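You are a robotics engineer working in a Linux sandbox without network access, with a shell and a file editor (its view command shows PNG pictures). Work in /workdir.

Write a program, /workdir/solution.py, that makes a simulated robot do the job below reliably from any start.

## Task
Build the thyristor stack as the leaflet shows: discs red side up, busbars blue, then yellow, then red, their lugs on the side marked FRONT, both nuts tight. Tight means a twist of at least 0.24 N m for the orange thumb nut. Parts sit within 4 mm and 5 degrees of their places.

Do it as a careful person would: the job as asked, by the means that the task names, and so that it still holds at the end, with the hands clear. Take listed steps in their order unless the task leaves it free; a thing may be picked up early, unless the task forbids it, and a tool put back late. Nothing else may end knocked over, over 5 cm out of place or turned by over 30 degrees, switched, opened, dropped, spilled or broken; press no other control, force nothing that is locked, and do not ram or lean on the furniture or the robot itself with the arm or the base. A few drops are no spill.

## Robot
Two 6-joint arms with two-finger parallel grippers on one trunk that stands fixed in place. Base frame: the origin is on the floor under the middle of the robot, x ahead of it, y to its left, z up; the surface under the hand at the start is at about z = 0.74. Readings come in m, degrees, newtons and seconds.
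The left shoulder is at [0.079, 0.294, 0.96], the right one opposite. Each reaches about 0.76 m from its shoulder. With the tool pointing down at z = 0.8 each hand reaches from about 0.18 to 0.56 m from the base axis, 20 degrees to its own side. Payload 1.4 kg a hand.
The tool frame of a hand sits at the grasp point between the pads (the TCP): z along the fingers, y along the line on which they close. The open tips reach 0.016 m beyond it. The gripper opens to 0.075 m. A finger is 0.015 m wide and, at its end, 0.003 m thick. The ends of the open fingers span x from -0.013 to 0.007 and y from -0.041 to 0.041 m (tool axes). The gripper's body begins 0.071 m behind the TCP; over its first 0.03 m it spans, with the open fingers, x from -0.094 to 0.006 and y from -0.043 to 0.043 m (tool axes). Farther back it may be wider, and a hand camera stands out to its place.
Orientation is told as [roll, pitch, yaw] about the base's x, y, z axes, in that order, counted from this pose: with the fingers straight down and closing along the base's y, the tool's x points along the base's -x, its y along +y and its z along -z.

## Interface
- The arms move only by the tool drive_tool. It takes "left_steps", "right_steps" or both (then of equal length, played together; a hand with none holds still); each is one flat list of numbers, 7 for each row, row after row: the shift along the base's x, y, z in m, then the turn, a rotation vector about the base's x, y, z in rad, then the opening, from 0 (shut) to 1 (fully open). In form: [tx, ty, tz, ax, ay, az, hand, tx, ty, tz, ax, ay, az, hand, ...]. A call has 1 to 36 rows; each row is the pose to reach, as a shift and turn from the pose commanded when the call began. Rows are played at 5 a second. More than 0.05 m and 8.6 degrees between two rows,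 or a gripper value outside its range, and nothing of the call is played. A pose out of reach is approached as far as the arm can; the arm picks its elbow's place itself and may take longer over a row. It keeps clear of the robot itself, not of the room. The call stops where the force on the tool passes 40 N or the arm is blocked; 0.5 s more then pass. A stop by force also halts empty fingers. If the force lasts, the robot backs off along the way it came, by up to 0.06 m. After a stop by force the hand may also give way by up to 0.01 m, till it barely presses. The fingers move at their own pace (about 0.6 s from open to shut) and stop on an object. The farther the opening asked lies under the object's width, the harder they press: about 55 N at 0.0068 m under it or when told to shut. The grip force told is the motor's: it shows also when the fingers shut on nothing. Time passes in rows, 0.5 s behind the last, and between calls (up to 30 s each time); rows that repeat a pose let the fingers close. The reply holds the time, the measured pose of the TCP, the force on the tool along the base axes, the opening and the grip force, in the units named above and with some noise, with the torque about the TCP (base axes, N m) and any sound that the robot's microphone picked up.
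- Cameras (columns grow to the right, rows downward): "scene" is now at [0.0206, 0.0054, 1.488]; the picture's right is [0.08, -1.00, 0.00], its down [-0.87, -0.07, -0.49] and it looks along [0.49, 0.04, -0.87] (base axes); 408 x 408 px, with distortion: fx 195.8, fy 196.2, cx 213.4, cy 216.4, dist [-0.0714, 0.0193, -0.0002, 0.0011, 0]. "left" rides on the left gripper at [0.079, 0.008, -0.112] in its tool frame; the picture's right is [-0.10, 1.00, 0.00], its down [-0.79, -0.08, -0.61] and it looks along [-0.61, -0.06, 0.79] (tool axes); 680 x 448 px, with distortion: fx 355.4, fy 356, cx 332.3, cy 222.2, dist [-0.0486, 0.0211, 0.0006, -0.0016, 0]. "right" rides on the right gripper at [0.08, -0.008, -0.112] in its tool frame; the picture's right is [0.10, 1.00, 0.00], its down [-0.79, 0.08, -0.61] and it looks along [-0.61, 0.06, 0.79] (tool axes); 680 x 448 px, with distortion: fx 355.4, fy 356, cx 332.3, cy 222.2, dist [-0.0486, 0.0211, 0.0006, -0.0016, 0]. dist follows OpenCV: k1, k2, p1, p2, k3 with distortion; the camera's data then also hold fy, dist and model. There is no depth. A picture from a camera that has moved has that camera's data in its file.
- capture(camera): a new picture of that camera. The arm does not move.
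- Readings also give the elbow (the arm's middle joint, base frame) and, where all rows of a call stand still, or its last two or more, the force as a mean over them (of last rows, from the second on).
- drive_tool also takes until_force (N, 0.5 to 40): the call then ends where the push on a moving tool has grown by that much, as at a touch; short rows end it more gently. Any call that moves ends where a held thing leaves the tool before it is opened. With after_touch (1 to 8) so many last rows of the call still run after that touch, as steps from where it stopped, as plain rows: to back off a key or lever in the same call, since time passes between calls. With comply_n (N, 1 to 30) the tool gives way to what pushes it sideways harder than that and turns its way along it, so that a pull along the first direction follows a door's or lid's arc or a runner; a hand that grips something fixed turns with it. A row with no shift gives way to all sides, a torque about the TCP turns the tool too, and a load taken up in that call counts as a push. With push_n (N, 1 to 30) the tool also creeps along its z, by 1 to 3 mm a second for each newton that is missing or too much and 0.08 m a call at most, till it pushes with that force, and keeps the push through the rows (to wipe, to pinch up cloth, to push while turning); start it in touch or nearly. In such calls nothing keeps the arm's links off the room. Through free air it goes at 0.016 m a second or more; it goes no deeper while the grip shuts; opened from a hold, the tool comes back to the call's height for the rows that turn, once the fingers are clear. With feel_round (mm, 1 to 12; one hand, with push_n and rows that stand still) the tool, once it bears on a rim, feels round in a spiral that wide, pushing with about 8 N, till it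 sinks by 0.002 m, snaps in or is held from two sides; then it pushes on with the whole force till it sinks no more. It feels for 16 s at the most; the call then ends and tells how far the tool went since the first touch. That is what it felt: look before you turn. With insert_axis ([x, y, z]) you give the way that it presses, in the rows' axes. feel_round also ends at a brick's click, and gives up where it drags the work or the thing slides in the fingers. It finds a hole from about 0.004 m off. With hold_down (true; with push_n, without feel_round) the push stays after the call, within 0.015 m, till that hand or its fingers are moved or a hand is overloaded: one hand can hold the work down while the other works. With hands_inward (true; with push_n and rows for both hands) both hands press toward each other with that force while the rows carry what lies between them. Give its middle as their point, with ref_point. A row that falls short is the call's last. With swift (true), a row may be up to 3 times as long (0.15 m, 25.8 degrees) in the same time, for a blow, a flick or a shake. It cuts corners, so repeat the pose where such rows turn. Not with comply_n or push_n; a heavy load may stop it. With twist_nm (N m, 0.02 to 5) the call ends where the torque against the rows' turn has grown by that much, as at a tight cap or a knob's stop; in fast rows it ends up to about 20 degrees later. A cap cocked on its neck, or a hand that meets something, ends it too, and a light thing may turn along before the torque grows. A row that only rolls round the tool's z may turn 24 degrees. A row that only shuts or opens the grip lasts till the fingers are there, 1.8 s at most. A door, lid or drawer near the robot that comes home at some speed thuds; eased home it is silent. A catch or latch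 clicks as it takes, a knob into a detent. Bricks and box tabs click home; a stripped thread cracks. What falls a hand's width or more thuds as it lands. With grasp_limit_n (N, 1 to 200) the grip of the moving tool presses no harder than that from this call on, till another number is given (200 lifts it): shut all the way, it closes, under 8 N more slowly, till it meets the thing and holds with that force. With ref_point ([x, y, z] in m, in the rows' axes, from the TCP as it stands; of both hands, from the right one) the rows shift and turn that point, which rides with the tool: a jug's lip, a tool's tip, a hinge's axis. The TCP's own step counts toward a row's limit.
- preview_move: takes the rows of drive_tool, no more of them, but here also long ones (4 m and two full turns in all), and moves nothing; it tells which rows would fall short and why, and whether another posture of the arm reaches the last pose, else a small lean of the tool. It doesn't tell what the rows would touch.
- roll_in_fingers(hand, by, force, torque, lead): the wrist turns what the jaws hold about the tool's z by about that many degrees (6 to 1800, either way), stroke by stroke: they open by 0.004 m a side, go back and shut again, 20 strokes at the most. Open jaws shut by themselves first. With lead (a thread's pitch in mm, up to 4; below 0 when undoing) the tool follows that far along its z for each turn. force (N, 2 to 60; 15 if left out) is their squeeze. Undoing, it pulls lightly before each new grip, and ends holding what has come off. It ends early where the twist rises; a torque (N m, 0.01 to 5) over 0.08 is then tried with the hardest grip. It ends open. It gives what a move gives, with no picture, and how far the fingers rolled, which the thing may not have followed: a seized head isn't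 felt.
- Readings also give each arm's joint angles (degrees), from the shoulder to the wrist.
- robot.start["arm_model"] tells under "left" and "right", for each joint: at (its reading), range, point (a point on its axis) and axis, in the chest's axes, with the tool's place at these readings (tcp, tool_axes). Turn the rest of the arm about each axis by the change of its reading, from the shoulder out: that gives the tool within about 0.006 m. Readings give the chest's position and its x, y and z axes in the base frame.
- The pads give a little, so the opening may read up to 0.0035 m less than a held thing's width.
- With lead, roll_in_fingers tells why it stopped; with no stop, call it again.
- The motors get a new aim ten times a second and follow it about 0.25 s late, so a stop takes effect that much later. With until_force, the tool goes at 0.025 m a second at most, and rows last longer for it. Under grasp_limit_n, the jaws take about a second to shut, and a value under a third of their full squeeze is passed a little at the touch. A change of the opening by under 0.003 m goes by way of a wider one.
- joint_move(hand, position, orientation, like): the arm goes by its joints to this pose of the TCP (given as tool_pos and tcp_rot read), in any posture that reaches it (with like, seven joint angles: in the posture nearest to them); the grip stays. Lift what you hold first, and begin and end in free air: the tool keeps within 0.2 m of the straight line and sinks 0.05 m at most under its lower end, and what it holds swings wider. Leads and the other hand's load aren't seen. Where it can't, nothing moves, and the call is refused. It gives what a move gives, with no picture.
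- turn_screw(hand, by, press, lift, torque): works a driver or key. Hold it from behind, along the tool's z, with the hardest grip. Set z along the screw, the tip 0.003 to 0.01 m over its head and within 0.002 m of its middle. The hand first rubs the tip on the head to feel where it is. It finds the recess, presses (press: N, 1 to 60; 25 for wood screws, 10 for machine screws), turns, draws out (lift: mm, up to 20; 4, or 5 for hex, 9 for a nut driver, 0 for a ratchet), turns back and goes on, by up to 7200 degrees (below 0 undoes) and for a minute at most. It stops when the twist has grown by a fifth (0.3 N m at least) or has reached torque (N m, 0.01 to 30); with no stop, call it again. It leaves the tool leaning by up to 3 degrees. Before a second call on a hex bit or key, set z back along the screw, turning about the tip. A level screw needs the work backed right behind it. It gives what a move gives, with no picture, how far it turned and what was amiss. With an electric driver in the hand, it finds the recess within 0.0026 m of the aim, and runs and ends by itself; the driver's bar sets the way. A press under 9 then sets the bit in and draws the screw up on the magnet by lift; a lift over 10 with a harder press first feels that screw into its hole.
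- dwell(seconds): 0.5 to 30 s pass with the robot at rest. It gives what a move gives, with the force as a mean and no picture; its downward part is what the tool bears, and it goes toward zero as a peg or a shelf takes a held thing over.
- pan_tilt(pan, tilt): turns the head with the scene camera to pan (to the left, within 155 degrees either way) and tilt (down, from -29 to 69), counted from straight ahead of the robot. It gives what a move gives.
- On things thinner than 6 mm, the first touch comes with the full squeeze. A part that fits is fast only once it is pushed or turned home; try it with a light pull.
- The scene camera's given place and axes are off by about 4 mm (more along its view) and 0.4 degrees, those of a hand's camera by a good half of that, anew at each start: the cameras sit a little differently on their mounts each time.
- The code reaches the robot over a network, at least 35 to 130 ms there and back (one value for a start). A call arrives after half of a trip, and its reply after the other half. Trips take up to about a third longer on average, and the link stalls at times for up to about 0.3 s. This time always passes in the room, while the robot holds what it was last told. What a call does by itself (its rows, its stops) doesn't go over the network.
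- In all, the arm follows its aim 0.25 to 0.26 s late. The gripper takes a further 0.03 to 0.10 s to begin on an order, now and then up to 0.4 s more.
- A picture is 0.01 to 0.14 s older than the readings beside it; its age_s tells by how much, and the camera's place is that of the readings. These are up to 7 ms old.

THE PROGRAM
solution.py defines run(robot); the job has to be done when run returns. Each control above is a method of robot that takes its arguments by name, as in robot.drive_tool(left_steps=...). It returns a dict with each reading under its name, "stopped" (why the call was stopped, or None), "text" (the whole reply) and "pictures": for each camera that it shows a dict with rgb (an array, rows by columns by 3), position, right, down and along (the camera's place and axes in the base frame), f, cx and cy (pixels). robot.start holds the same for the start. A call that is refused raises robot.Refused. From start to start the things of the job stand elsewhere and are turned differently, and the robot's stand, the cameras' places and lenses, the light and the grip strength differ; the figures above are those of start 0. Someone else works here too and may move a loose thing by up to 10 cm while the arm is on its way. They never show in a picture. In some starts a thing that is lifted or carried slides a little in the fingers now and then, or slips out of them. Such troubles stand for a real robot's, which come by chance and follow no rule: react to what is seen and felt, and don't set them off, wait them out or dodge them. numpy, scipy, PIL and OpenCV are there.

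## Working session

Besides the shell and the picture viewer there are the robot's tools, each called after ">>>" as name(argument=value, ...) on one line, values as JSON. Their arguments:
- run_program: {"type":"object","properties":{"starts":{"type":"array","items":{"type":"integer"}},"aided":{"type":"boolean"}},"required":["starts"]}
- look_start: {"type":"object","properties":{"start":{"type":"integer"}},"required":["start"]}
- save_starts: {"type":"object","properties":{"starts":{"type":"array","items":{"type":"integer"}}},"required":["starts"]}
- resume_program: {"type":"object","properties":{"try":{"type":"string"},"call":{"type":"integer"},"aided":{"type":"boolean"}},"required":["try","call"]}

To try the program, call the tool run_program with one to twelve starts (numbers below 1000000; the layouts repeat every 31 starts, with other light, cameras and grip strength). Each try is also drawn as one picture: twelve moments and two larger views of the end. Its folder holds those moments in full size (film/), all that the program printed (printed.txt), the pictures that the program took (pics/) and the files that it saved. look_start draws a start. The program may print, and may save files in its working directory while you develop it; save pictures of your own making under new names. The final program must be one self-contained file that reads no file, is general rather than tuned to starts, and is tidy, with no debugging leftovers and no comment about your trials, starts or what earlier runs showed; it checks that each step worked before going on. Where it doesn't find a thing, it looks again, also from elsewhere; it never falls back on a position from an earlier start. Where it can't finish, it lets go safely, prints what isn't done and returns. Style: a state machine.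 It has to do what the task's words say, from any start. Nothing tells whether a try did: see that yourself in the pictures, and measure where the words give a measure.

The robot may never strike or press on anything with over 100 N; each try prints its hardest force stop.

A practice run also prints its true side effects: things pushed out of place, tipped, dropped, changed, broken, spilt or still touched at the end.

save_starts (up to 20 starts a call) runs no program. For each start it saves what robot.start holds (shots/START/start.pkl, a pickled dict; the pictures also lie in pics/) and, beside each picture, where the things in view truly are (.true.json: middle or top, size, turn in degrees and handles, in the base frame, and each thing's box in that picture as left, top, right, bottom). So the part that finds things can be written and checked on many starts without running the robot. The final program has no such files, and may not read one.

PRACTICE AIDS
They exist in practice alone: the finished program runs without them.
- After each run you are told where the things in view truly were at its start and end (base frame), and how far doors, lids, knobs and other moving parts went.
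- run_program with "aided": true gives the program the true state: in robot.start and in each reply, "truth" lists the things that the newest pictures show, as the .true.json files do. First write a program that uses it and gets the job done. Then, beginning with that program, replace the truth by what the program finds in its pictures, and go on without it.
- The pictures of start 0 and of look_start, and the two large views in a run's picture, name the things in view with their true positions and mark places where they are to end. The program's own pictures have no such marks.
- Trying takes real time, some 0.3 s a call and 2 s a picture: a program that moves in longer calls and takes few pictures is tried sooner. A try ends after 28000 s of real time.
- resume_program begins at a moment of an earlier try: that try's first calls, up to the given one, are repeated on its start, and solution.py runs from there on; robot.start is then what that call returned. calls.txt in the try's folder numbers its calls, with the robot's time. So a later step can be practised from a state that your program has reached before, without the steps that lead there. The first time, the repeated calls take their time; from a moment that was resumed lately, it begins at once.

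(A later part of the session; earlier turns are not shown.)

```bash
cd /workdir; cat src/h_*.py src/m_*.py
```

```text
# ---------------------------------------------------------------- planning

CLEAR, TIPS, HOVER = 15 * MM, 6 * MM, 30 * MM
TO_TAKE, TO_LEAVE = 15 * MM, 7 * MM
Hold = namedtuple('Hold', 'cost arm grip place')
Move = namedtuple('Move', 'cost thing arm grip width goal final')


def move_between(cost, thing, take, place, final):
    """Take a thing by a hold, and put it at a place: in the stack (final), or on the bench."""
    twin, (grip, width, _) = inv(thing.world()) @ take.place, thing.shape.grips[take.grip]
    return Move(cost, thing, take.arm, twin @ grip, width, place @ inv(twin), final)


def crowding(gap):
    """The cost of a clearance."""
    return np.where(gap > 3 * MM, 25 * MM / np.maximum(gap, MM) - 25 * MM / FAR, np.inf)


def opened(width, extra):
    return min(width + extra, FULL_OPENING)


class Planner:
    def __init__(self, room, arms):
        self.room, self.arms, self.random = room, arms, np.random.default_rng(1)

    def gaps(self, arm, T, opening=None):
        """Clearance of an arm and its load at the tool poses T; below zero out of reach."""
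        q, ok = arm.hand.joints(T, 2 * DEG, 11 * DEG)
        out, things = np.full(len(T), -1.0), self.room.others(arm.held)
        if ok.any():
            opening = arm.opening if opening is None else opening
            gaps = [self.room.gap(arm, q[ok], opening, things), apart(balls(arm.hand.frames(q[ok])), arm.partner.balls())]
            if arm.held:
                load = T[ok] @ arm.held.T
                gaps += [self.room.gap_of(arm.held.shape, load, things),
                         self.room.over_bench(carry(load, arm.held.shape.corners)).min(1),
                         (norm(carry(load, arm.held.shape.corners)[:, :, None] - arm.partner.balls())
                          - BALL_RADII).min((1, 2))]
            out[ok] = np.min(gaps, 0)
        return out

    def route(self, arm, goal, opening):
        """Via poses that lead to a goal through free air: a roadmap whose edges are checked as needed."""
        ends = np.array([arm.aimed(), goal])
        end_gaps = self.gaps(arm, ends, opening)

        def free(A, B):
            T = between(A, B, int(2.5 * length(A, B)) + 2)
            need = np.minimum(CLEAR, np.min([gap - 2 * MM + 6 * MM * length(end, T)
                                             for gap, end in zip(np.maximum(end_gaps, -5 * MM), ends)], 0))
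            return (self.gaps(arm, T, opening) >= need).all()

        if free(*ends):
            return [goal]
        for count, scatter in ((120, 0.05), (400, 0.1)):
            t = np.clip(self.random.uniform(-0.4, 1.4, (count, 1)), 0, 1)
            vias = arm.hand.frames(arm.aim + t * (arm.hand.joints(goal)[0] - arm.aim))[:, 6]
            inward = arm.hand.place[:3, 3] + 0.2 * EZ - vias[:, :3, 3]
            vias[:, :3, 3] += (self.random.normal(size=(count, 3)) * scatter * self.random.random((count, 1))
                               + inward * self.random.uniform(0, 0.4, (count, 1))
                               + EZ * self.random.uniform(0, 0.15, (count, 1)))
            nodes = np.concatenate([ends, vias[self.gaps(arm, vias, opening) > CLEAR + 3 * MM][:150]])
            i, j = grid(np.arange(len(nodes)), np.arange(len(nodes)))
            cost, checked = (length(nodes[i], nodes[j]) + 1.5).reshape(len(nodes), -1), set()
            for _ in range(250):
                total, before = dijkstra(cost, indices=1, return_predecessors=True)
                if np.isinf(total[0]):
                    break
                path = [0]
                while path[-1] != 1:
                    path.append(before[path[-1]])
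                for a, b in zip(path, path[1:]):
                    if (a, b) not in checked and not free(nodes[a], nodes[b]):
                        cost[a, b] = cost[b, a] = np.inf
                        break
                    checked.add((a, b))
                else:
                    return list(nodes[path[1:]])
        raise Trouble(f'the {arm.side} arm finds no free way')

    def way_out(self, arm, T, opening, distance=50 * MM):
        """The pose that is best drawn back to from T, with the fingers moving in their own plane."""
        back = np.cross(T[:3, 1], EZ)
        angles = np.array([0, 25, 50, 70, 85, -25, -50]) * DEG
        back *= -np.sign(back @ (T[:3, 2] - T[:3, 0])) / norm(back)
        steps = np.outer(np.cos(angles), EZ) + np.outer(np.sin(angles), back)
        poses = shift(*(steps[:, None] * np.linspace(0.2, 1, 5)[:, None] * distance).reshape(-1, 3).T) @ T
        gaps = self.gaps(arm, poses, opening).reshape(-1, 5)
        return poses[5 * (gaps.mean(1) + gaps.min(1) + steps[:, 2] * MM).argmax() + 4]

    def viewpoint(self, arm, points, things, work=None, near=0.2):
        """A pose from which an arm's camera sees the points, clear of the partner's work poses."""
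        count, uniform, target = 900, self.random.uniform, points.mean(0)
        bearing = np.arctan2(*(target - arm.hand.place[:3, 3])[1::-1])
        T = tool_axes(bearing + uniform(-1.1, 1.1, count), uniform(-10, 62, count) * DEG, uniform(-0.3, 0.3, count))
        rays = np.c_[uniform(-0.6, 0.6, count), uniform(-0.45, 0.1, count), np.ones(count)]
        rays *= (uniform(near, near + 0.2, count) / norm(rays))[:, None]
        T[:, :3, 3] = target - carry(T @ arm.eye.T, rays[:, None])[:, 0]
        T = np.concatenate([[arm.aimed()], T])
        T = T[(self.gaps(arm, T, 0.0) >= FAR) & (T[:, 2, 3] > TABLE + 0.06)]
        blockers = [moved_solids(thing.world(), thing.shape.solids) for thing in things] + [Fingers.solids]
        partner = arm.partner
        if work is not None:
            busy = balls(partner.hand.frames(partner.hand.joints(work)[0]))
            T = T[apart(balls(arm.hand.frames(arm.hand.joints(T)[0])), busy) > 2 * FAR]
        for pose in [partner.hand.world()] if work is None else work[:2]:
            blockers.append(moved_solids(pose, partner.gripper.solids(partner.opening, False)))
        if not len(T):
            raise Trouble(f'the {arm.side} arm finds no place to look from')
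        blockers, own = np.concatenate(blockers), moved_solids(inv(arm.eye.T), arm.gripper.solids(0.0, True))
        scores = []
        for pose in T[:120]:
            V = inv(pose @ arm.eye.T)
            shown = arm.picture.shows(carry(V, points), np.concatenate([own, moved_solids(V, blockers)]))
            sight = carry(V, target[None])[0]
            score = shown.mean() - 0.8 * norm(sight) - 0.004 * length(arm.aimed(), pose)
            if work is None:
                score -= 0.3 * (V[:3, 2] @ sight) / norm(sight)
            else:
                other = target - (work[0] @ partner.eye.T)[:3, 3]
                score -= 0.3 * abs(V[:3, :3] @ other @ sight) / norm(other) / norm(sight)
            scores.append(score + 0.05 * (length(arm.aimed(), pose) < 0.01))
        return T[np.argmax(scores)]

    def rate(self, arm, shape, places, grips, things, extra, lift):
        """The least cost of holding a thing at each place by each grip, and the twin of the place that has it."""
        tools = np.array([shape.grips[k][0] for k in grips])
        widths = np.array([shape.grips[k][1] for k in grips])
        T = places[:, None, None] @ shape.twins[None, None] @ tools[None, :, None]
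        cost, (q, ok) = np.full(T.shape[:3], np.inf), arm.hand.joints(T)
        for width in np.unique(widths):
            index = np.nonzero(ok & (widths == width)[:, None])
            poses, gap = T[index], np.full(len(index[0]), FAR)
            for height in (0, lift / 3, lift):
                alive = np.nonzero(gap > 3 * MM)[0]
                if len(alive):
                    joints, reached = arm.hand.joints(shift(z=height) @ poses[alive])
                    clearance = self.room.gap(arm, joints, opened(width, extra), things, TIPS)
                    gap[alive] = np.minimum(gap[alive], clearance * reached)
            strain = np.exp(-q[index][:, 2] / (22 * DEG)) * 2 + abs(q[index][:, 4:]).sum(1) * 0.3
            cost[index] = crowding(gap) + strain
        return cost.min(2), places[:, None] @ shape.twins[cost.argmin(2)]

    def free_spots(self, thing, count):
        """Poses in which a thing could lie on the bench with room round it."""
        room, shape = self.room, thing.shape
        xy = self.random.uniform(room.low, np.minimum(room.high, [1, 0.15]), (12 * count, 2))
        spots = room.bench @ shift(*xy.T) @ turn(2, self.random.uniform(-np.pi, np.pi, len(xy)))
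        corners = carry(inv(room.bench) @ spots, shape.corners)[..., :2]
        spots = spots[((corners > room.low + 15 * MM) & (corners < room.high - 15 * MM)).all((1, 2))]
        return spots[room.gap_of(shape, spots, room.others(thing)) > 10 * MM][:count]

    def holds(self, thing, place, extra, lift, loosely=False):
        """The ways to hold a thing at a place, the best first. Loosely, it may hang a little askew or high."""
        shape, found = thing.shape, []
        for arm in self.arms:
            places, costs = [place], [0]
            if loosely:
                across = np.cross(place[:3, 3] - arm.hand.place[:3, 3], EZ)
                for tilt, high, cost in ((3, 0.8, 1), (6, 1.6, 2.5), (0, 3, 3), (0, 6, 6)):
                    places.append(stepped(place, np.r_[high * MM * EZ, tilt * DEG * across / norm(across)]))
                    costs.append(cost)
            cost, twins = self.rate(arm, shape, np.array(places), range(len(shape.grips)),
                                    self.room.others(thing), extra, lift)
            cost += np.add.outer(costs, [grip[2] for grip in shape.grips])
            found += [Hold(cost[n, k], arm, k, twins[n, k]) for k, n in enumerate(cost.argmin(0)) if cost[n, k] < np.inf]
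        return sorted(found, key=lambda hold: hold.cost)

    def best_at(self, thing, spots, holds, extra):
        """For each spot, the least cost of going on with one of the holds, that hold, and the spot's twin for it."""
        best = [(np.inf, None, None)] * len(spots)
        for arm in self.arms:
            own = [hold for hold in holds if hold.arm is arm][:6]
            if own and len(spots):
                cost, twins = self.rate(arm, thing.shape, spots, [hold.grip for hold in own],
                                        self.room.others(thing), extra, HOVER)
                cost += [hold.cost for hold in own]
                best = [min(old, (cost[n, k], own[k], twins[n, k]), key=lambda entry: entry[0])
                        for n, (old, k) in enumerate(zip(best, cost.argmin(1)))]
        return best

    def transfer(self, thing, leaves, patience):
        """The next move toward one of the holds at a thing's seat: straight there, or to a spot for a better grip."""
        shape, takes = thing.shape, self.holds(thing, thing.world(), TO_TAKE, HOVER)
        moves = [move_between(take.cost + leave.cost - shape.grips[take.grip][2], thing, take, leave.place, True)
                 for take in takes for leave in leaves if (take.arm, take.grip) == (leave.arm, leave.grip)]
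        direct = min([move.cost for move in moves], default=np.inf)
        if takes and leaves and direct > leaves[0].cost + patience + 1:
            spots = self.free_spots(thing, 400 if shape.symmetry else 50)
            onward = np.array([entry[0] for entry in self.best_at(thing, spots, leaves, TO_TAKE)])
            good = np.argsort(onward)[:60 if shape.symmetry else 10]
            for n, (cost, take, place) in zip(good, self.best_at(thing, spots[good], takes, TO_LEAVE)):
                if onward[n] + cost < np.inf:
                    way = norm(place[:3, 3] - thing.world()[:3, 3])
                    moves.append(move_between(onward[n] + patience + 0.3 * cost + 2 * way, thing, take, place, False))
        return min(moves, key=lambda move: move.cost, default=None)
# ---------------------------------------------------------------- the job

LEAFLET = ['insulator', 'blue busbar', 'cooling block', 'disc', 'yellow busbar', 'cooling block', 'disc',
           'red busbar', 'cooling block', 'insulator', 'clamp bar']
HOLES = np.array([[-ROD_X, 0, 0], [ROD_X, 0, 0]])


class Job:
    """A state machine: each state does one step, checks it, and names the next state."""

    def __init__(self, robot):
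        self.robot, self.belief, self.room = robot, Belief(), Room()
        self.shapes = {shape.name: shape for shape in (
            foot_shape(), rest_shape(), block_shape(), insulator_shape(), disc_shape(), bar_shape(), nut_shape(),
            busbar_shape('blue', -22), busbar_shape('yellow', 0), busbar_shape('red', 22))}
        self.arms = left, right = [Arm(robot, self.belief, side) for side in ('left', 'right')]
        left.partner, right.partner = right, left
        self.eyes, self.planner = Eyes(self.belief, self.room), Planner(self.room, self.arms)
        self.stack, self.move, self.regrips = [], None, 0
        for arm in self.arms:
            arm.picture = Picture(robot.start['pictures'][arm.side], arm.eye)
            self.eyes.calibrate(arm, arm.picture)

    # ------------------------------------------------------------ helpers

    def travel(self, arm, goal, opening=None):
        """Bring an arm to a pose through free air, slowly where it is tight."""
        opening = arm.opening if arm.held else arm.asked if opening is None else opening
        tight = self.planner.gaps(arm, goal[None], opening)[0] < CLEAR
        entry = self.planner.way_out(arm, goal, opening) if tight else goal
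        if length(arm.aimed(), entry) > 0.02 or abs(opening - arm.opening) > 3 * MM:
            arm.follow(self.planner.route(arm, entry, opening), 0.6 if arm.held else 1.0,
                       opening=None if arm.held else opening)
        if tight:
            arm.settle(entry, 3 * MM, tries=2)
            arm.follow([goal], 0.3)

    def make_way(self, arm, work):
        """Send the other arm home if it stands near the poses that this one will work in."""
        busy = balls(arm.hand.frames(arm.hand.joints(np.array(work))[0]))
        if apart(arm.partner.balls(), busy)[0] < 2 * FAR:
            self.travel(arm.partner, arm.partner.home, 0.0)

    def seat(self):
        """The frame that the next part is laid by, its place in that frame, and the height it comes down from."""
        foot, shape = self.stack[0], self.shapes[LEAFLET[len(self.stack) - 1]]
        if not shape.symmetry:
            return self.stack[-1], shift(z=self.stack[-1].shape.height), 7 * MM
        height = sum(thing.shape.height for thing in self.stack)
        return foot, shift(z=height), ROD_TOP + 4 * MM - height

    def hold(self, move):
        """The thing now rides with the hand; it may slide, and swing about the line between the pads."""
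        arm, G = move.arm, move.grip
        swing = np.r_[np.cross(carry(G, PAD)[0], G[:3, 1]), G[:3, 1]] * 3 * DEG
        slack = adjoint(G) * [2 * MM, 0.5 * MM, 2 * MM, 0.8 * DEG, 0, 0.8 * DEG]
        self.belief.put(move.thing, inv(G), np.c_[slack, swing], arm.hand)
        arm.held, arm.hand.load = move.thing, move.thing.shape.weight
        arm.load_point = carry(inv(G), move.thing.shape.middle[None])

    def let_go(self, arm, T, sigma, parent=None):
        """Hand the weight over, open the fingers a little and draw back."""
        thing, opening = arm.held, opened(self.move.width, TO_LEAVE)
        arm.held, arm.hand.load = None, 0.0
        self.belief.put(thing, T, sigma * [1, 1, 1, 1, 1, thing.shape.symmetry > 0], parent)
        arm.play(np.tile(arm.aim, (5, 1)), [arm.asked] * 3 + [opening] * 2, bear=0.0)
        arm.follow([self.planner.way_out(arm, arm.aimed(), opening)], 0.3)

    def wiggle(self, arm, place, radius):
        """Let the held thing rub round a place, so that it finds its way in."""
        k = np.arange(1, 25)
        size = radius * np.sin(np.pi * k / 24).clip(0) ** 0.7
        twist = turn(2, 0.6 * size / ROD_X * np.sin(0.55 * k) * (arm.held.shape.symmetry > 0))
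        poses = place @ shift(size * np.cos(0.9 * k), size * np.sin(0.9 * k)) @ twist @ inv(arm.held.T)
        arm.play(arm.hand.joints(poses)[0])

    # ------------------------------------------------------------ states

    def choose(self):
        """Plan the next move of the part that the leaflet asks for."""
        if len(self.stack) > len(LEAFLET):
            return self.finish
        name, (base, place, lift) = LEAFLET[len(self.stack) - 1], self.seat()
        parts = [thing for thing in self.room.things if thing.shape.name == name and not thing.stacked]
        moves = [self.planner.transfer(part, self.planner.holds(part, base.world() @ place, TO_LEAVE, lift,
                                                                not part.shape.symmetry), 2 + 3 * self.regrips)
                 for part in parts]
        self.move = min(filter(None, moves), key=lambda move: move.cost, default=None)
        if self.move is None:
            raise Trouble(f'no way was found to bring the {name} to the stack')
        return self.fetch

    def fetch(self):
        move = self.move
        arm, thing = move.arm, move.thing

        def tool(height):
            return shift(z=height) @ thing.world() @ move.grip

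        self.make_way(arm, [tool(0), tool(0.1), move.goal @ move.grip, shift(z=0.1) @ move.goal @ move.grip])
        self.travel(arm, tool(HOVER), opened(move.width, TO_TAKE))
        if thing not in self.eyes.look(arm):
            raise Trouble(f'the {thing.shape.name} is not where it was')
        surprise = length(arm.aimed(), tool(HOVER))
        arm.settle(tool(HOVER - 10 * MM), 2 * MM, tries=3)
        if surprise > 0.07:
            self.eyes.look(arm)
        arm.follow([tool(1.5 * MM)], 0.25)
        arm.settle(tool(0), 1.5 * MM, tries=3)
        arm.fingers(0.0)
        if not -5 * MM < arm.opening - move.width < 2.5 * MM:
            raise Trouble(f'the fingers missed the {thing.shape.name}')
        self.hold(move)
        arm.follow([shift(z=HOVER + 10 * MM) @ arm.aimed()], 0.25, bear=thing.shape.weight)
        self.eyes.look(arm)
        return self.bring if move.final else self.set_aside

    def set_aside(self):
        """Put the held thing down on the bench, to be taken with another grip."""
        move = self.move
        arm, thing = move.arm, move.thing
        self.travel(arm, shift(z=HOVER) @ move.goal @ inv(thing.T))
        arm.settle(shift(z=12 * MM) @ move.goal @ inv(thing.T), 3 * MM, tries=2)
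        arm.follow([shift(z=-2 * MM) @ move.goal @ inv(thing.T)], 0.15)
        self.let_go(arm, move.goal, spread(3, 0.3, 0.3, 3))
        self.eyes.look(arm)
        self.regrips += 1
        return self.choose

    def bring(self):
        """Carry the held part over its seat, with the other hand's camera watching."""
        move, (base, place, lift) = self.move, self.seat()
        arm, thing = move.arm, move.thing
        self.place = inv(base.world()) @ move.goal
        self.place[:2, 3] = 0
        if thing.shape.symmetry:
            self.place = place @ turn(2, np.pi * round(yaw_of(self.place) / np.pi))
        places = shift(z=np.array([lift, 0, lift / 2, lift + 0.04])) @ base.world() @ self.place
        points = np.vstack([*carry(places[[0, 0, 1]], thing.shape.clumps[::3, 0]),
                            carry(places[0], HOLES - 0.02 * EZ)])
        work = places @ inv(thing.T)
        work = np.concatenate([work, [arm.aimed(), self.planner.way_out(arm, work[1], arm.opening)]])
        self.travel(arm.partner, self.planner.viewpoint(arm.partner, points, self.room.others(thing), work), 0.0)
        self.travel(arm, shift(z=12 * MM) @ work[0])
        return self.lower

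    def lower(self):
        """Line the part up with its seat, let it down, and let go."""
        (base, level, lift), arm, thing = self.seat(), self.move.arm, self.move.thing
        marks = HOLES if thing.shape.symmetry else HOLES * 0.3

        def place(height):
            return shift(z=height) @ base.world() @ self.place

        def tool(height):
            return place(height) @ inv(thing.T)

        def short_of(height):
            return (carry(thing.world(), marks) - carry(place(height), marks))[:, 2].max()

        for height in (lift + 5 * MM, lift):
            self.eyes.look(arm.partner)
            self.eyes.look(arm)
            arm.settle(tool(height), 2 * MM if height > lift else 0.8 * MM, carry(thing.T, marks))
        heights = [h for h in (lift - 12 * MM, lift - 45 * MM) if h > 5 * MM] + [-2.5 * MM]
        for height in heights:
            arm.follow([tool(height)], 0.12 if height == heights[0] else 0.2)
            allowed = 4 * MM if height > 0 else 1.5 * MM - height
            for radius in (2 * MM, 4 * MM):
                if short_of(height) > allowed:
                    self.wiggle(arm, place(height), radius)
            if short_of(height) > allowed:
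                self.eyes.look(arm.partner)
                self.eyes.look(arm)
                if short_of(height) > allowed:
                    raise Trouble(f'the {thing.shape.name} does not go down')
        seated = base.world() @ level @ turn(2, yaw_of(self.place))
        self.let_go(arm, inv(self.stack[0].world()) @ seated, spread(1.5, 1.5, 2, 2), self.stack[0])
        return self.check

    def check(self):
        (base, place, _), arm, thing = self.seat(), self.move.arm, self.move.thing
        self.eyes.look(arm)
        self.eyes.look(arm.partner)
        off = inv(base.world() @ place) @ thing.world()
        if norm(off[:2, 3]) > 3.5 * MM or abs(off[2, 3]) > 2 * MM or off[2, 2] < np.cos(3.5 * DEG):
            raise Trouble(f'the {thing.shape.name} does not sit in its place')
        thing.stacked, self.regrips = True, 0
        self.stack.append(thing)
        return self.choose

    def finish(self):
        for arm in self.arms:
            self.travel(arm, arm.home)
```

```bash
cd /workdir; cat dev/build.py dev/hooks.py dev/dbg.py dev/mock.py dev/off.py dev/lib.py dev/t11.py dev/mont.py dev/crop.py
```

```text
import sys,glob
# build.py [KEY=value ...] [extra.py]
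opt=dict(RESUME='None',STOP_AT='99',VERBOSE='0');extra=[]
for a in sys.argv[1:]:
    if '=' in a: k,v=a.split('=',1);opt[k]=repr(glob.glob('/workdir/runs/%s*'%v)[0]) if k=='RESUME' else v
    else: extra.append(open(a).read())
src='\n\n'.join(open(f).read().strip('\n')+'\n' for f in sorted(glob.glob('/workdir/src/[a-y]_*.py')))
if 'COLOURS = ' not in src: src+="COLOURS={k:0 for k in 'mat grey copper blue yellow red orange brown brass wood black slate'.split()}\n"
open('/workdir/solution.py','w').write(src+open('/workdir/dev/hooks.py').read()+open('/workdir/dev/dbg.py').read()+''.join('%s=%s\n'%kv for kv in opt.items())+'\n'.join(extra))
print(opt)

# ======== development hooks
import pickle,io,os,time,glob,json,traceback
np.set_printoptions(precision=1,suppress=True,linewidth=220)
class Spy:
    def __init__(s,robot,n=0):
        s.r=robot;s.n=n;s.start=robot.start;s.Refused=robot.Refused;s.truth=[];s.last=None
    def __getattr__(s,name):
        f=getattr(s.r,name)
        def call(**kw):
            s.n+=1;r=f(**kw)
            if name=='capture': s.truth=r.get('truth') or []
            else: s.last=r
            if r.get('stopped'): print('  #%d STOP'%s.n,r['stopped'])
            t=r.get('text','')
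            for key in('ound','hear','thud','click','crack'):
                i=t.find(key)
                if i>=0 and name!='capture': print('  #%d'%s.n,t[max(0,i-10):i+70].replace('\n',' '));break
            return r
        return call
def log(job,*a): print('#%d'%job.robot.n,*a,flush=True)
JOB=None
def truth_err(job,thing):
    c=thing.middle() if 'busbar' in thing.shape.name else carry(thing.world(),np.array([[0,0,thing.shape.middle[2]]]))[0]
    ts=[t for t in job.robot.truth if truth_name(t)==thing.shape.name]
    if not ts: return ''
    t=min(ts,key=lambda t:norm(t['centre']-c));return 'true-est %s tilt %s'%((t['centre']-c)@job.room.bench[:3,:3]*1e3,t['tilt'])
_look=Eyes.look
def look(self,arm):
    job=JOB;fits={};_fit=Eyes.fit
    def fit(s,a,thing,*k):
        fits[thing]=_fit(s,a,thing,*k);return fits[thing]
    Eyes.fit=fit;before=arm.hand.frames(arm.hand.q)[6];q=arm.hand.q
    try: seen=_look(self,arm)
    finally: Eyes.fit=_fit
    im=canvas(arm.picture)
    for f in fits.values():
        if f.count: draw_fit(im,arm.picture,f)
    cv2.imwrite('dbg_%03d.jpg'%job.robot.n,im[::-1,::-1],[1,85])
    th=job.move.thing if job.move else None
    o=' '.join('%s!%.2f/%d/%.0f'%(t.shape.name[:4],f.share,f.count,f.surprise) for t,f in fits.items() if t not in seen and f.count>=20)
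    x=''
    if th in fits: x='| %s %.2f/%d/%.0f %s'%(th.shape.name[:4],fits[th].share,fits[th].count,fits[th].surprise,truth_err(job,th))
    if th is not None and th.parent is job.move.arm.hand: x+=' inhand %s'%(step_between(np.eye(4),job.move.grip@th.T)*U)
    log(job,' look',arm.side[0],'seen',len(seen),'innov %.1f'%(norm(arm.hand.frames(q)[6][:3,3]-before[:3,3])*1e3),o,x)
    return seen
Eyes.look=look
_settle=Arm.settle
def settle(self,T,tol,*a,**k):
    n=JOB.robot.n;m=_settle(self,T,tol,*a,**k)
    if VERBOSE: log(JOB,' settle',self.side[0],'%d calls miss %.1f'%(JOB.robot.n-n,m*1e3),'trim',self.trim/DEG)
    return m
Arm.settle=settle
_follow=Arm.follow
def follow(self,way,pace=1.0,**k):
    _follow(self,way,pace,**k)
    if VERBOSE: log(JOB,' follow',self.side[0],len(way),'miss',(self.hand.world()[:3,3]-way[-1][:3,3])@JOB.room.bench[:3,:3]*1e3,'dq',(self.hand.q-self.aim)/DEG)
Arm.follow=follow
_play=Arm.play;PLAYS=[]
def play(self,joints,*a,**k):
    q0=self.hand.q;r=_play(self,joints,*a,**k)
    PLAYS.append(dict(n=JOB.robot.n,side=self.side,q0=q0,q=self.hand.q,aim=self.aim,cmd=unchain(inv(self.hand.place)@self.command),trim=self.trim,lead=self.lead,rows=len(joints),held=self.held and self.held.shape.name,sag=self.sag(self.aim),bear=self.bear,op=self.opening))
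    return r
Arm.play=play
_wiggle=Job.wiggle
def wiggle(self,arm,place,radius):
    a=(inv(place)@arm.held.world());_wiggle(self,arm,place,radius);b=(inv(place)@arm.held.world())
    log(self,' wiggle %.1f'%(radius*1e3),step_between(np.eye(4),a)*U,'->',step_between(np.eye(4),b)*U)
Job.wiggle=wiggle
def lean_of(g): return round(np.degrees(np.arctan2(g[:2,2]@-g[:2,0]/max(norm(g[:2,0]),1e-9),-g[2,2])))
def describe(job):
    m=job.move;B=inv(job.room.bench);f=lambda T:'%s/%.0f'%(((B@T)[:2,3]*1e3).round(),yaw_of(B@T)/DEG)
    return '%s %s cost %.1f lean %d at %s w%.0f from %s to %s'%(m.thing.shape.name,m.arm.side,m.cost,lean_of(m.grip),(carry(m.grip,PAD)[0]*1e3).round(),m.width*1e3,f(m.thing.world()),'STACK tilt %.0f z %.0f'%(np.degrees(np.arccos(min(1,m.goal[2,2]))),(m.goal[2,3]-TABLE)*1e3) if m.final else f(m.goal))
def persistent(job):
    ids={id(job.robot):'robot'};objs={'robot':job.robot}
    for k,v in list(job.shapes.items())+[(a.side,a.gripper) for a in job.arms]+[(k,v) for k,v in globals().items() if isinstance(v,type) and v.__module__==Job.__module__]:
        ids[id(v)]=k;objs[k]=v
    return ids,objs
def save(job,state):
    ids,_=persistent(job)
    class P(pickle.Pickler):
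        def persistent_id(s,o): return ids.get(id(o))
    pics=[a.picture for a in job.arms]
    for a in job.arms:
        p=Picture.__new__(Picture);p.__dict__={k:v for k,v in a.picture.__dict__.items() if np.size(v)<100 and k!='camera'};a.picture=p
    with open('ck_%03d_%s.pkl'%(job.robot.n,state.__name__),'wb') as f: P(f).dump((job.__dict__,state.__name__))
    for a,p in zip(job.arms,pics): a.picture=p
def load(robot,path):
    job=Job.__new__(Job);objs=dict(robot=robot,left=Gripper(1),right=Gripper(-1),**SHAPES)
    class Up(pickle.Unpickler):
        def persistent_load(s,k): return objs[k] if k in objs else globals()[k]
    job.__dict__,name=Up(open(path,'rb')).load();return job,getattr(job,name)
def aided_survey(self):
    tr=list(self.robot.start['truth'])
    for a in self.arms: a.follow([a.home],opening=FULL_OPENING)
    for t in self.robot.capture(camera='scene')['truth']:
        if not any(u['name']==t['name'] and norm(np.subtract(t['centre'],u['centre']))<.01 for u in tr): tr.append(t)
    for t in tr:
        if truth_name(t) in self.shapes:
            s=self.shapes[truth_name(t)];th=Thing(self.belief,s,truth_pose(t),spread(3,3,6,4) if t['tilt'] else spread(3,.2,.15,3 if s.symmetry else .01));self.room.things.append(th)
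            if s.name=='foot': self.stack=[th];th.stacked=True
    true_bench(self.room,self.stack[0].T,([t for t in tr if t['name']=='leaflet']+[None])[0])
    for a,ps in zip(self.arms,([(-.13,-.1),(-.1,.05),(.1,-.1)],[(.15,-.08),(.15,.05),(0,.05)])):
        for p in ps:
            pts=carry(self.room.bench,np.c_[np.stack(grid([-.06,0,.06],[-.06,0,.06]),1)+p,np.zeros(9)])
            self.travel(a,self.planner.viewpoint(a,pts,self.room.things,near=.24),0.0);self.eyes.look(a)
        if a.sign>0: self.travel(a,a.home)
    return self.choose
def run(robot):
    global JOB,SHAPES
    SHAPES=all_shapes();t0=time.time()
    if RESUME:
        spy=Spy(robot,int(os.path.basename(RESUME).split('_')[1]));job,state=load(spy,RESUME)
    else:
        job=Job(Spy(robot));state=aided_survey.__get__(job)
    JOB=job
    if 'experiment' in globals(): state=experiment(job,state)
    while state:
        log(job,state.__name__.upper(),'%.0fs'%(time.time()-t0),describe(job) if state.__name__=='fetch' else '')
        if job.robot.n and hasattr(job,state.__name__): save(job,state)
        if state.__name__=='choose' and len(job.stack)>STOP_AT: break
        try: state=state()
        except Trouble as e:
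            log(job,'TROUBLE',e);break
        except Exception:
            print(traceback.format_exc());break
    if PLAYS: pickle.dump(PLAYS,open('plays.pkl','wb'))
np.set_printoptions(precision=2,suppress=True,linewidth=200)
U=np.array([1e3]*3+[1/DEG]*3)
def truth_pose(t):
    T=turn(2,t['yaw']*DEG);T[:3,3]=np.array(t['centre'])-T[:3,:3]@[0,-.0178 if 'tipped' in t['name'] else 0,0];T[2,3]=t['foot_top_z'][0];return T
def truth_name(t):
    n=t['name']
    return n.replace('-tipped','') if 'tipped' in n else {'stack foot':'foot','brown insulator':'insulator','disc thyristor':'disc','orange thumb nut':'thumb nut'}.get(n,n)
def canvas(pic,sc=2): return cv2.resize(np.clip(pic.rgb,0,255).astype(np.uint8)[:,:,::-1],None,fx=sc,fy=sc,interpolation=cv2.INTER_CUBIC)
def dots(im,uv,col,sc=2,r=13):
    for u in uv:
        if abs(u).max()<5000: cv2.circle(im,tuple(np.int32(((u+.5)*sc-.5)*16)),r,col,-1,16,4)
def draw_fit(im,pic,f,sc=2):
    if f.count:
        uv=pic.project(carry(f.T,f.edges[:,:3]));dots(im,uv[f.matched],(0,255,0),sc);dots(im,uv[~f.matched],(255,0,255),sc)
def merged_truth(n):
    out=[]
    for f in sorted(glob.glob(f'/workdir/shots/{n}/pics/*.true.json')):
        for t in json.load(open(f))['things']:
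            if not any(u['name']==t['name'] and np.linalg.norm(np.subtract(t['centre'],u['centre']))<.01 for u in out): out.append(t)
    return out
def all_shapes():
    return {s.name:s for s in[foot_shape(),rest_shape(),block_shape(),insulator_shape(),disc_shape(),bar_shape(),nut_shape(),busbar_shape('blue',-22),busbar_shape('yellow',0),busbar_shape('red',22)]}
def truth_pose(t):
    T=turn(2,t['yaw']*DEG);c=np.array(t['centre']);bus='tipped' in t['name']
    if t['tilt'] and bus:
        # the direction of the tilt is not told: take the one that best gives the told heights
        s=SHAPES[truth_name(t)];a=np.arange(72)*5*DEG;R=turn(2,a)@turn(0,t['tilt']*DEG)@turn(2,-a)@T
        R[:,:3,3]=c-R[:,:3,:3]@s.middle;z=carry(R,s.corners)[:,:,2];zb=carry(R,box_corners(s.corners.min(0),s.corners.max(0)))[:,:,2]
        return R[(abs(z.min(1)-t['foot_top_z'][0])+abs(z.max(1)-t['foot_top_z'][1])).argmin()]
    T[:3,3]=c-T[:3,:3]@[0,-.0178 if bus else 0,0];T[2,3]=t['foot_top_z'][0];return T
def true_bench(room,F,leaflet=None):
    room.bench=F.copy();room.low=np.array([-.275,-.25]);room.high=np.array([.275,.55])
    L=F@shift(0,.175) if leaflet is None else truth_pose(leaflet)@shift(0,-.0965)
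    room.walls=[(F,np.array([-1,-.6,-1]),np.array([-.278,1,2])),(L@turn(0,-20*DEG),np.array([-.21,0,0]),np.array([.21,.1,.285])),(np.eye(4),np.array([-.3,-.5,0]),np.array([.13,.5,.925]))]
# offline run of the planner with perfect execution:  mock.py start...
import sys,pickle,glob,subprocess,os
exec(open('/workdir/solution.py').read())
RESUME=None;VERBOSE=0
class Robot:
    class Refused(Exception): pass
    def __init__(s,n):
        s.start=pickle.load(open(f'/workdir/shots/{n}/start.pkl','rb'));s.start['truth']=merged_truth(n);s.state=dict(s.start)
        if n==12: s.start['truth'].append(dict(name='stack foot',centre=[.544,-.021,.83],yaw=-135,tilt=0,foot_top_z=[.74,.9]))
    def capture(s,camera): return dict(truth=[])
    def drive_tool(s,**kw): return dict(s.state,stopped=None)
ROWS=[0]
def play(self,joints,opening=None,bear=None,**o):
    JOB.robot.n+=1;ROWS[0]+=len(joints)
    assert self.hand.joints(self.hand.frames(joints)[:,6],0,5*DEG)[1].all(),'rows out of reach'
    self.aim=self.hand.q=joints[-1]
    if opening is not None:
        self.asked=self.opening=np.ravel(opening)[-1]
        m=JOB.move
        if self.asked==0 and m and m.arm is self and len(joints)==1 and hasattr(m,'grip') and length(self.aimed(),m.thing.world()@m.grip)<.2: self.opening=m.width
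Arm.play=play
def look(self,arm): JOB.robot.n+=1;return {t:1 for t in self.room.things}
Eyes.look=look
save=lambda *a:0
def log(job,*a):
    if a[0] in('FETCH','TROUBLE','FINISH','DRAG') or len(sys.argv)==2 and a[0].isupper(): print(' ',*a,flush=True)
for n in map(int,sys.argv[1:]):
    print('start',n);ROWS[0]=0;run(Robot(n));print('  calls',JOB.robot.n,'rows',ROWS[0],'stack',len(JOB.stack)-1)
# offline helpers: load a checkpoint, replay a look from the saved picture
exec(open('/workdir/solution.py').read())
RESUME=None
SHAPES=all_shapes()
def picfile(d,n):
    caps=[int(l.split()[0]) for l in open(d+'/calls.txt') if 'capture' in l or 'pan_tilt' in l]
    fs=sorted([f for f in glob.glob(d+'/pics/*.png') if '/000_' not in f],key=lambda f:int(os.path.basename(f).split('_')[0]))
    return fs[len(fs)-len(caps)+caps.index(n)][:-4]
class Fake:
    def __init__(s,d): s.d=d;s.n=0;s.truth=[]
    def capture(s,camera):
        f=picfile(s.d,s.n);j=json.load(open(f+'.json'));j['rgb']=cv2.imread(f+'.png')[:,:,::-1];return dict(pictures={camera:j})
def at(run,n):
    global JOB
    d=glob.glob(f'/workdir/runs/{run}*')[0];JOB,state=load(Fake(d),sorted(glob.glob(f'{d}/ck_{n:03d}_*'))[0]);return JOB
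def replay(job,n,side):
    job.robot.n=n;arm=job.arms['lr'.index(side[0])];return arm,_look(job.eyes,arm)
def wire(im,pic,T,hull,col,sc=2):
    H=ConvexHull(hull);uv=pic.project(carry(T,hull))
    for k,s in enumerate(H.simplices):
        for j,nb in enumerate(H.neighbors[k]):
            if abs(H.equations[k,:3]@H.equations[nb,:3])<.9999:
                a,b=np.delete(s,j);cv2.line(im,*[tuple(np.int32((uv[i]+.5)*sc)) for i in(a,b)],col,1,16)
import glob,pickle,json,time,sys
COLOURS={k:0 for k in 'mat grey copper blue yellow red orange brown brass wood black slate'.split()}
exec('\n'.join(open(f).read() for f in sorted(glob.glob('/workdir/src/[a-y]_*.py'))))
exec(open('/workdir/dev/dbg.py').read())
import sys
args=sys.argv[1:];sys.argv=sys.argv[:1]
exec(open('/workdir/dev/mock.py').read())
SHAPES=all_shapes()
for n in map(int,args):
    JOB=job=Job(Spy(Robot(n)));aided_survey(job);foot=job.stack[0];B=inv(job.room.bench)
    for name,z in(('insulator',15.5),('disc',58.5),('disc',103.5)):
        th=[t for t in job.room.things if t.shape.name==name][0];print(n,name)
        for h in job.planner.holds(th,foot.T@shift(z=z*MM),TO_LEAVE,.007,True)[:6]:
            g,w,_=th.shape.grips[h.grip];T=h.place@g;q=h.arm.hand.joints(T)[0]
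            print('  ',h.arm.side,'cost %.1f'%h.cost,'lean',lean_of(g),'tilt %.0f'%np.degrees(np.arccos(min(1,h.place[2,2]))),'z %.0f'%((h.place[2,3]-TABLE)*1e3),'head %.0f'%(yaw_of(B@h.place)/DEG),q/DEG,'gap',[(job.room.gap(h.arm,q[None],w+e,t,TIPS)*1e3).round(1)[0] for e,t in((.007,job.room.others(th)),(.007,[foot]),(0,[foot]),(0,[]))])
import sys,cv2,numpy as np,os
# mont.py out cols scale files...
out,cols,sc=sys.argv[1],int(sys.argv[2]),float(sys.argv[3])
ims=[]
for f in sys.argv[4:]:
    im=cv2.imread(f)
    if 'scene' not in f and 'film' not in f and 'dbg' not in f: im=im[::-1,::-1].copy()
    im=cv2.resize(im,None,fx=sc,fy=sc,interpolation=cv2.INTER_CUBIC if sc>1 else cv2.INTER_AREA)
    cv2.putText(im,os.path.basename(f)[:-4],(5,15),0,.5,(0,255,255),1)
    ims.append(im)
H=max(i.shape[0] for i in ims);W=max(i.shape[1] for i in ims)
ims=[cv2.copyMakeBorder(i,0,H-i.shape[0],0,W-i.shape[1],0) for i in ims]
while len(ims)%cols: ims.append(ims[0]*0)
cv2.imwrite(out,np.vstack([np.hstack(ims[i:i+cols]) for i in range(0,len(ims),cols)]))
import sys,cv2,numpy as np
# crop.py out scale (file x0 y0 x1 y1)...   coordinates in the turned picture
out,sc=sys.argv[1],float(sys.argv[2]);a=sys.argv[3:]
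ims=[]
for i in range(0,len(a),5):
    im=cv2.imread(a[i])
    if 'scene' not in a[i] and 'dbg' not in a[i]: im=im[::-1,::-1]
    x0,y0,x1,y1=map(int,a[i+1:i+5])
    ims.append(cv2.resize(im[y0:y1,x0:x1],None,fx=sc,fy=sc,interpolation=cv2.INTER_CUBIC))
H=max(i.shape[0] for i in ims)
cv2.imwrite(out,np.hstack([cv2.copyMakeBorder(i,0,H-i.shape[0],0,4,0) for i in ims]))
```

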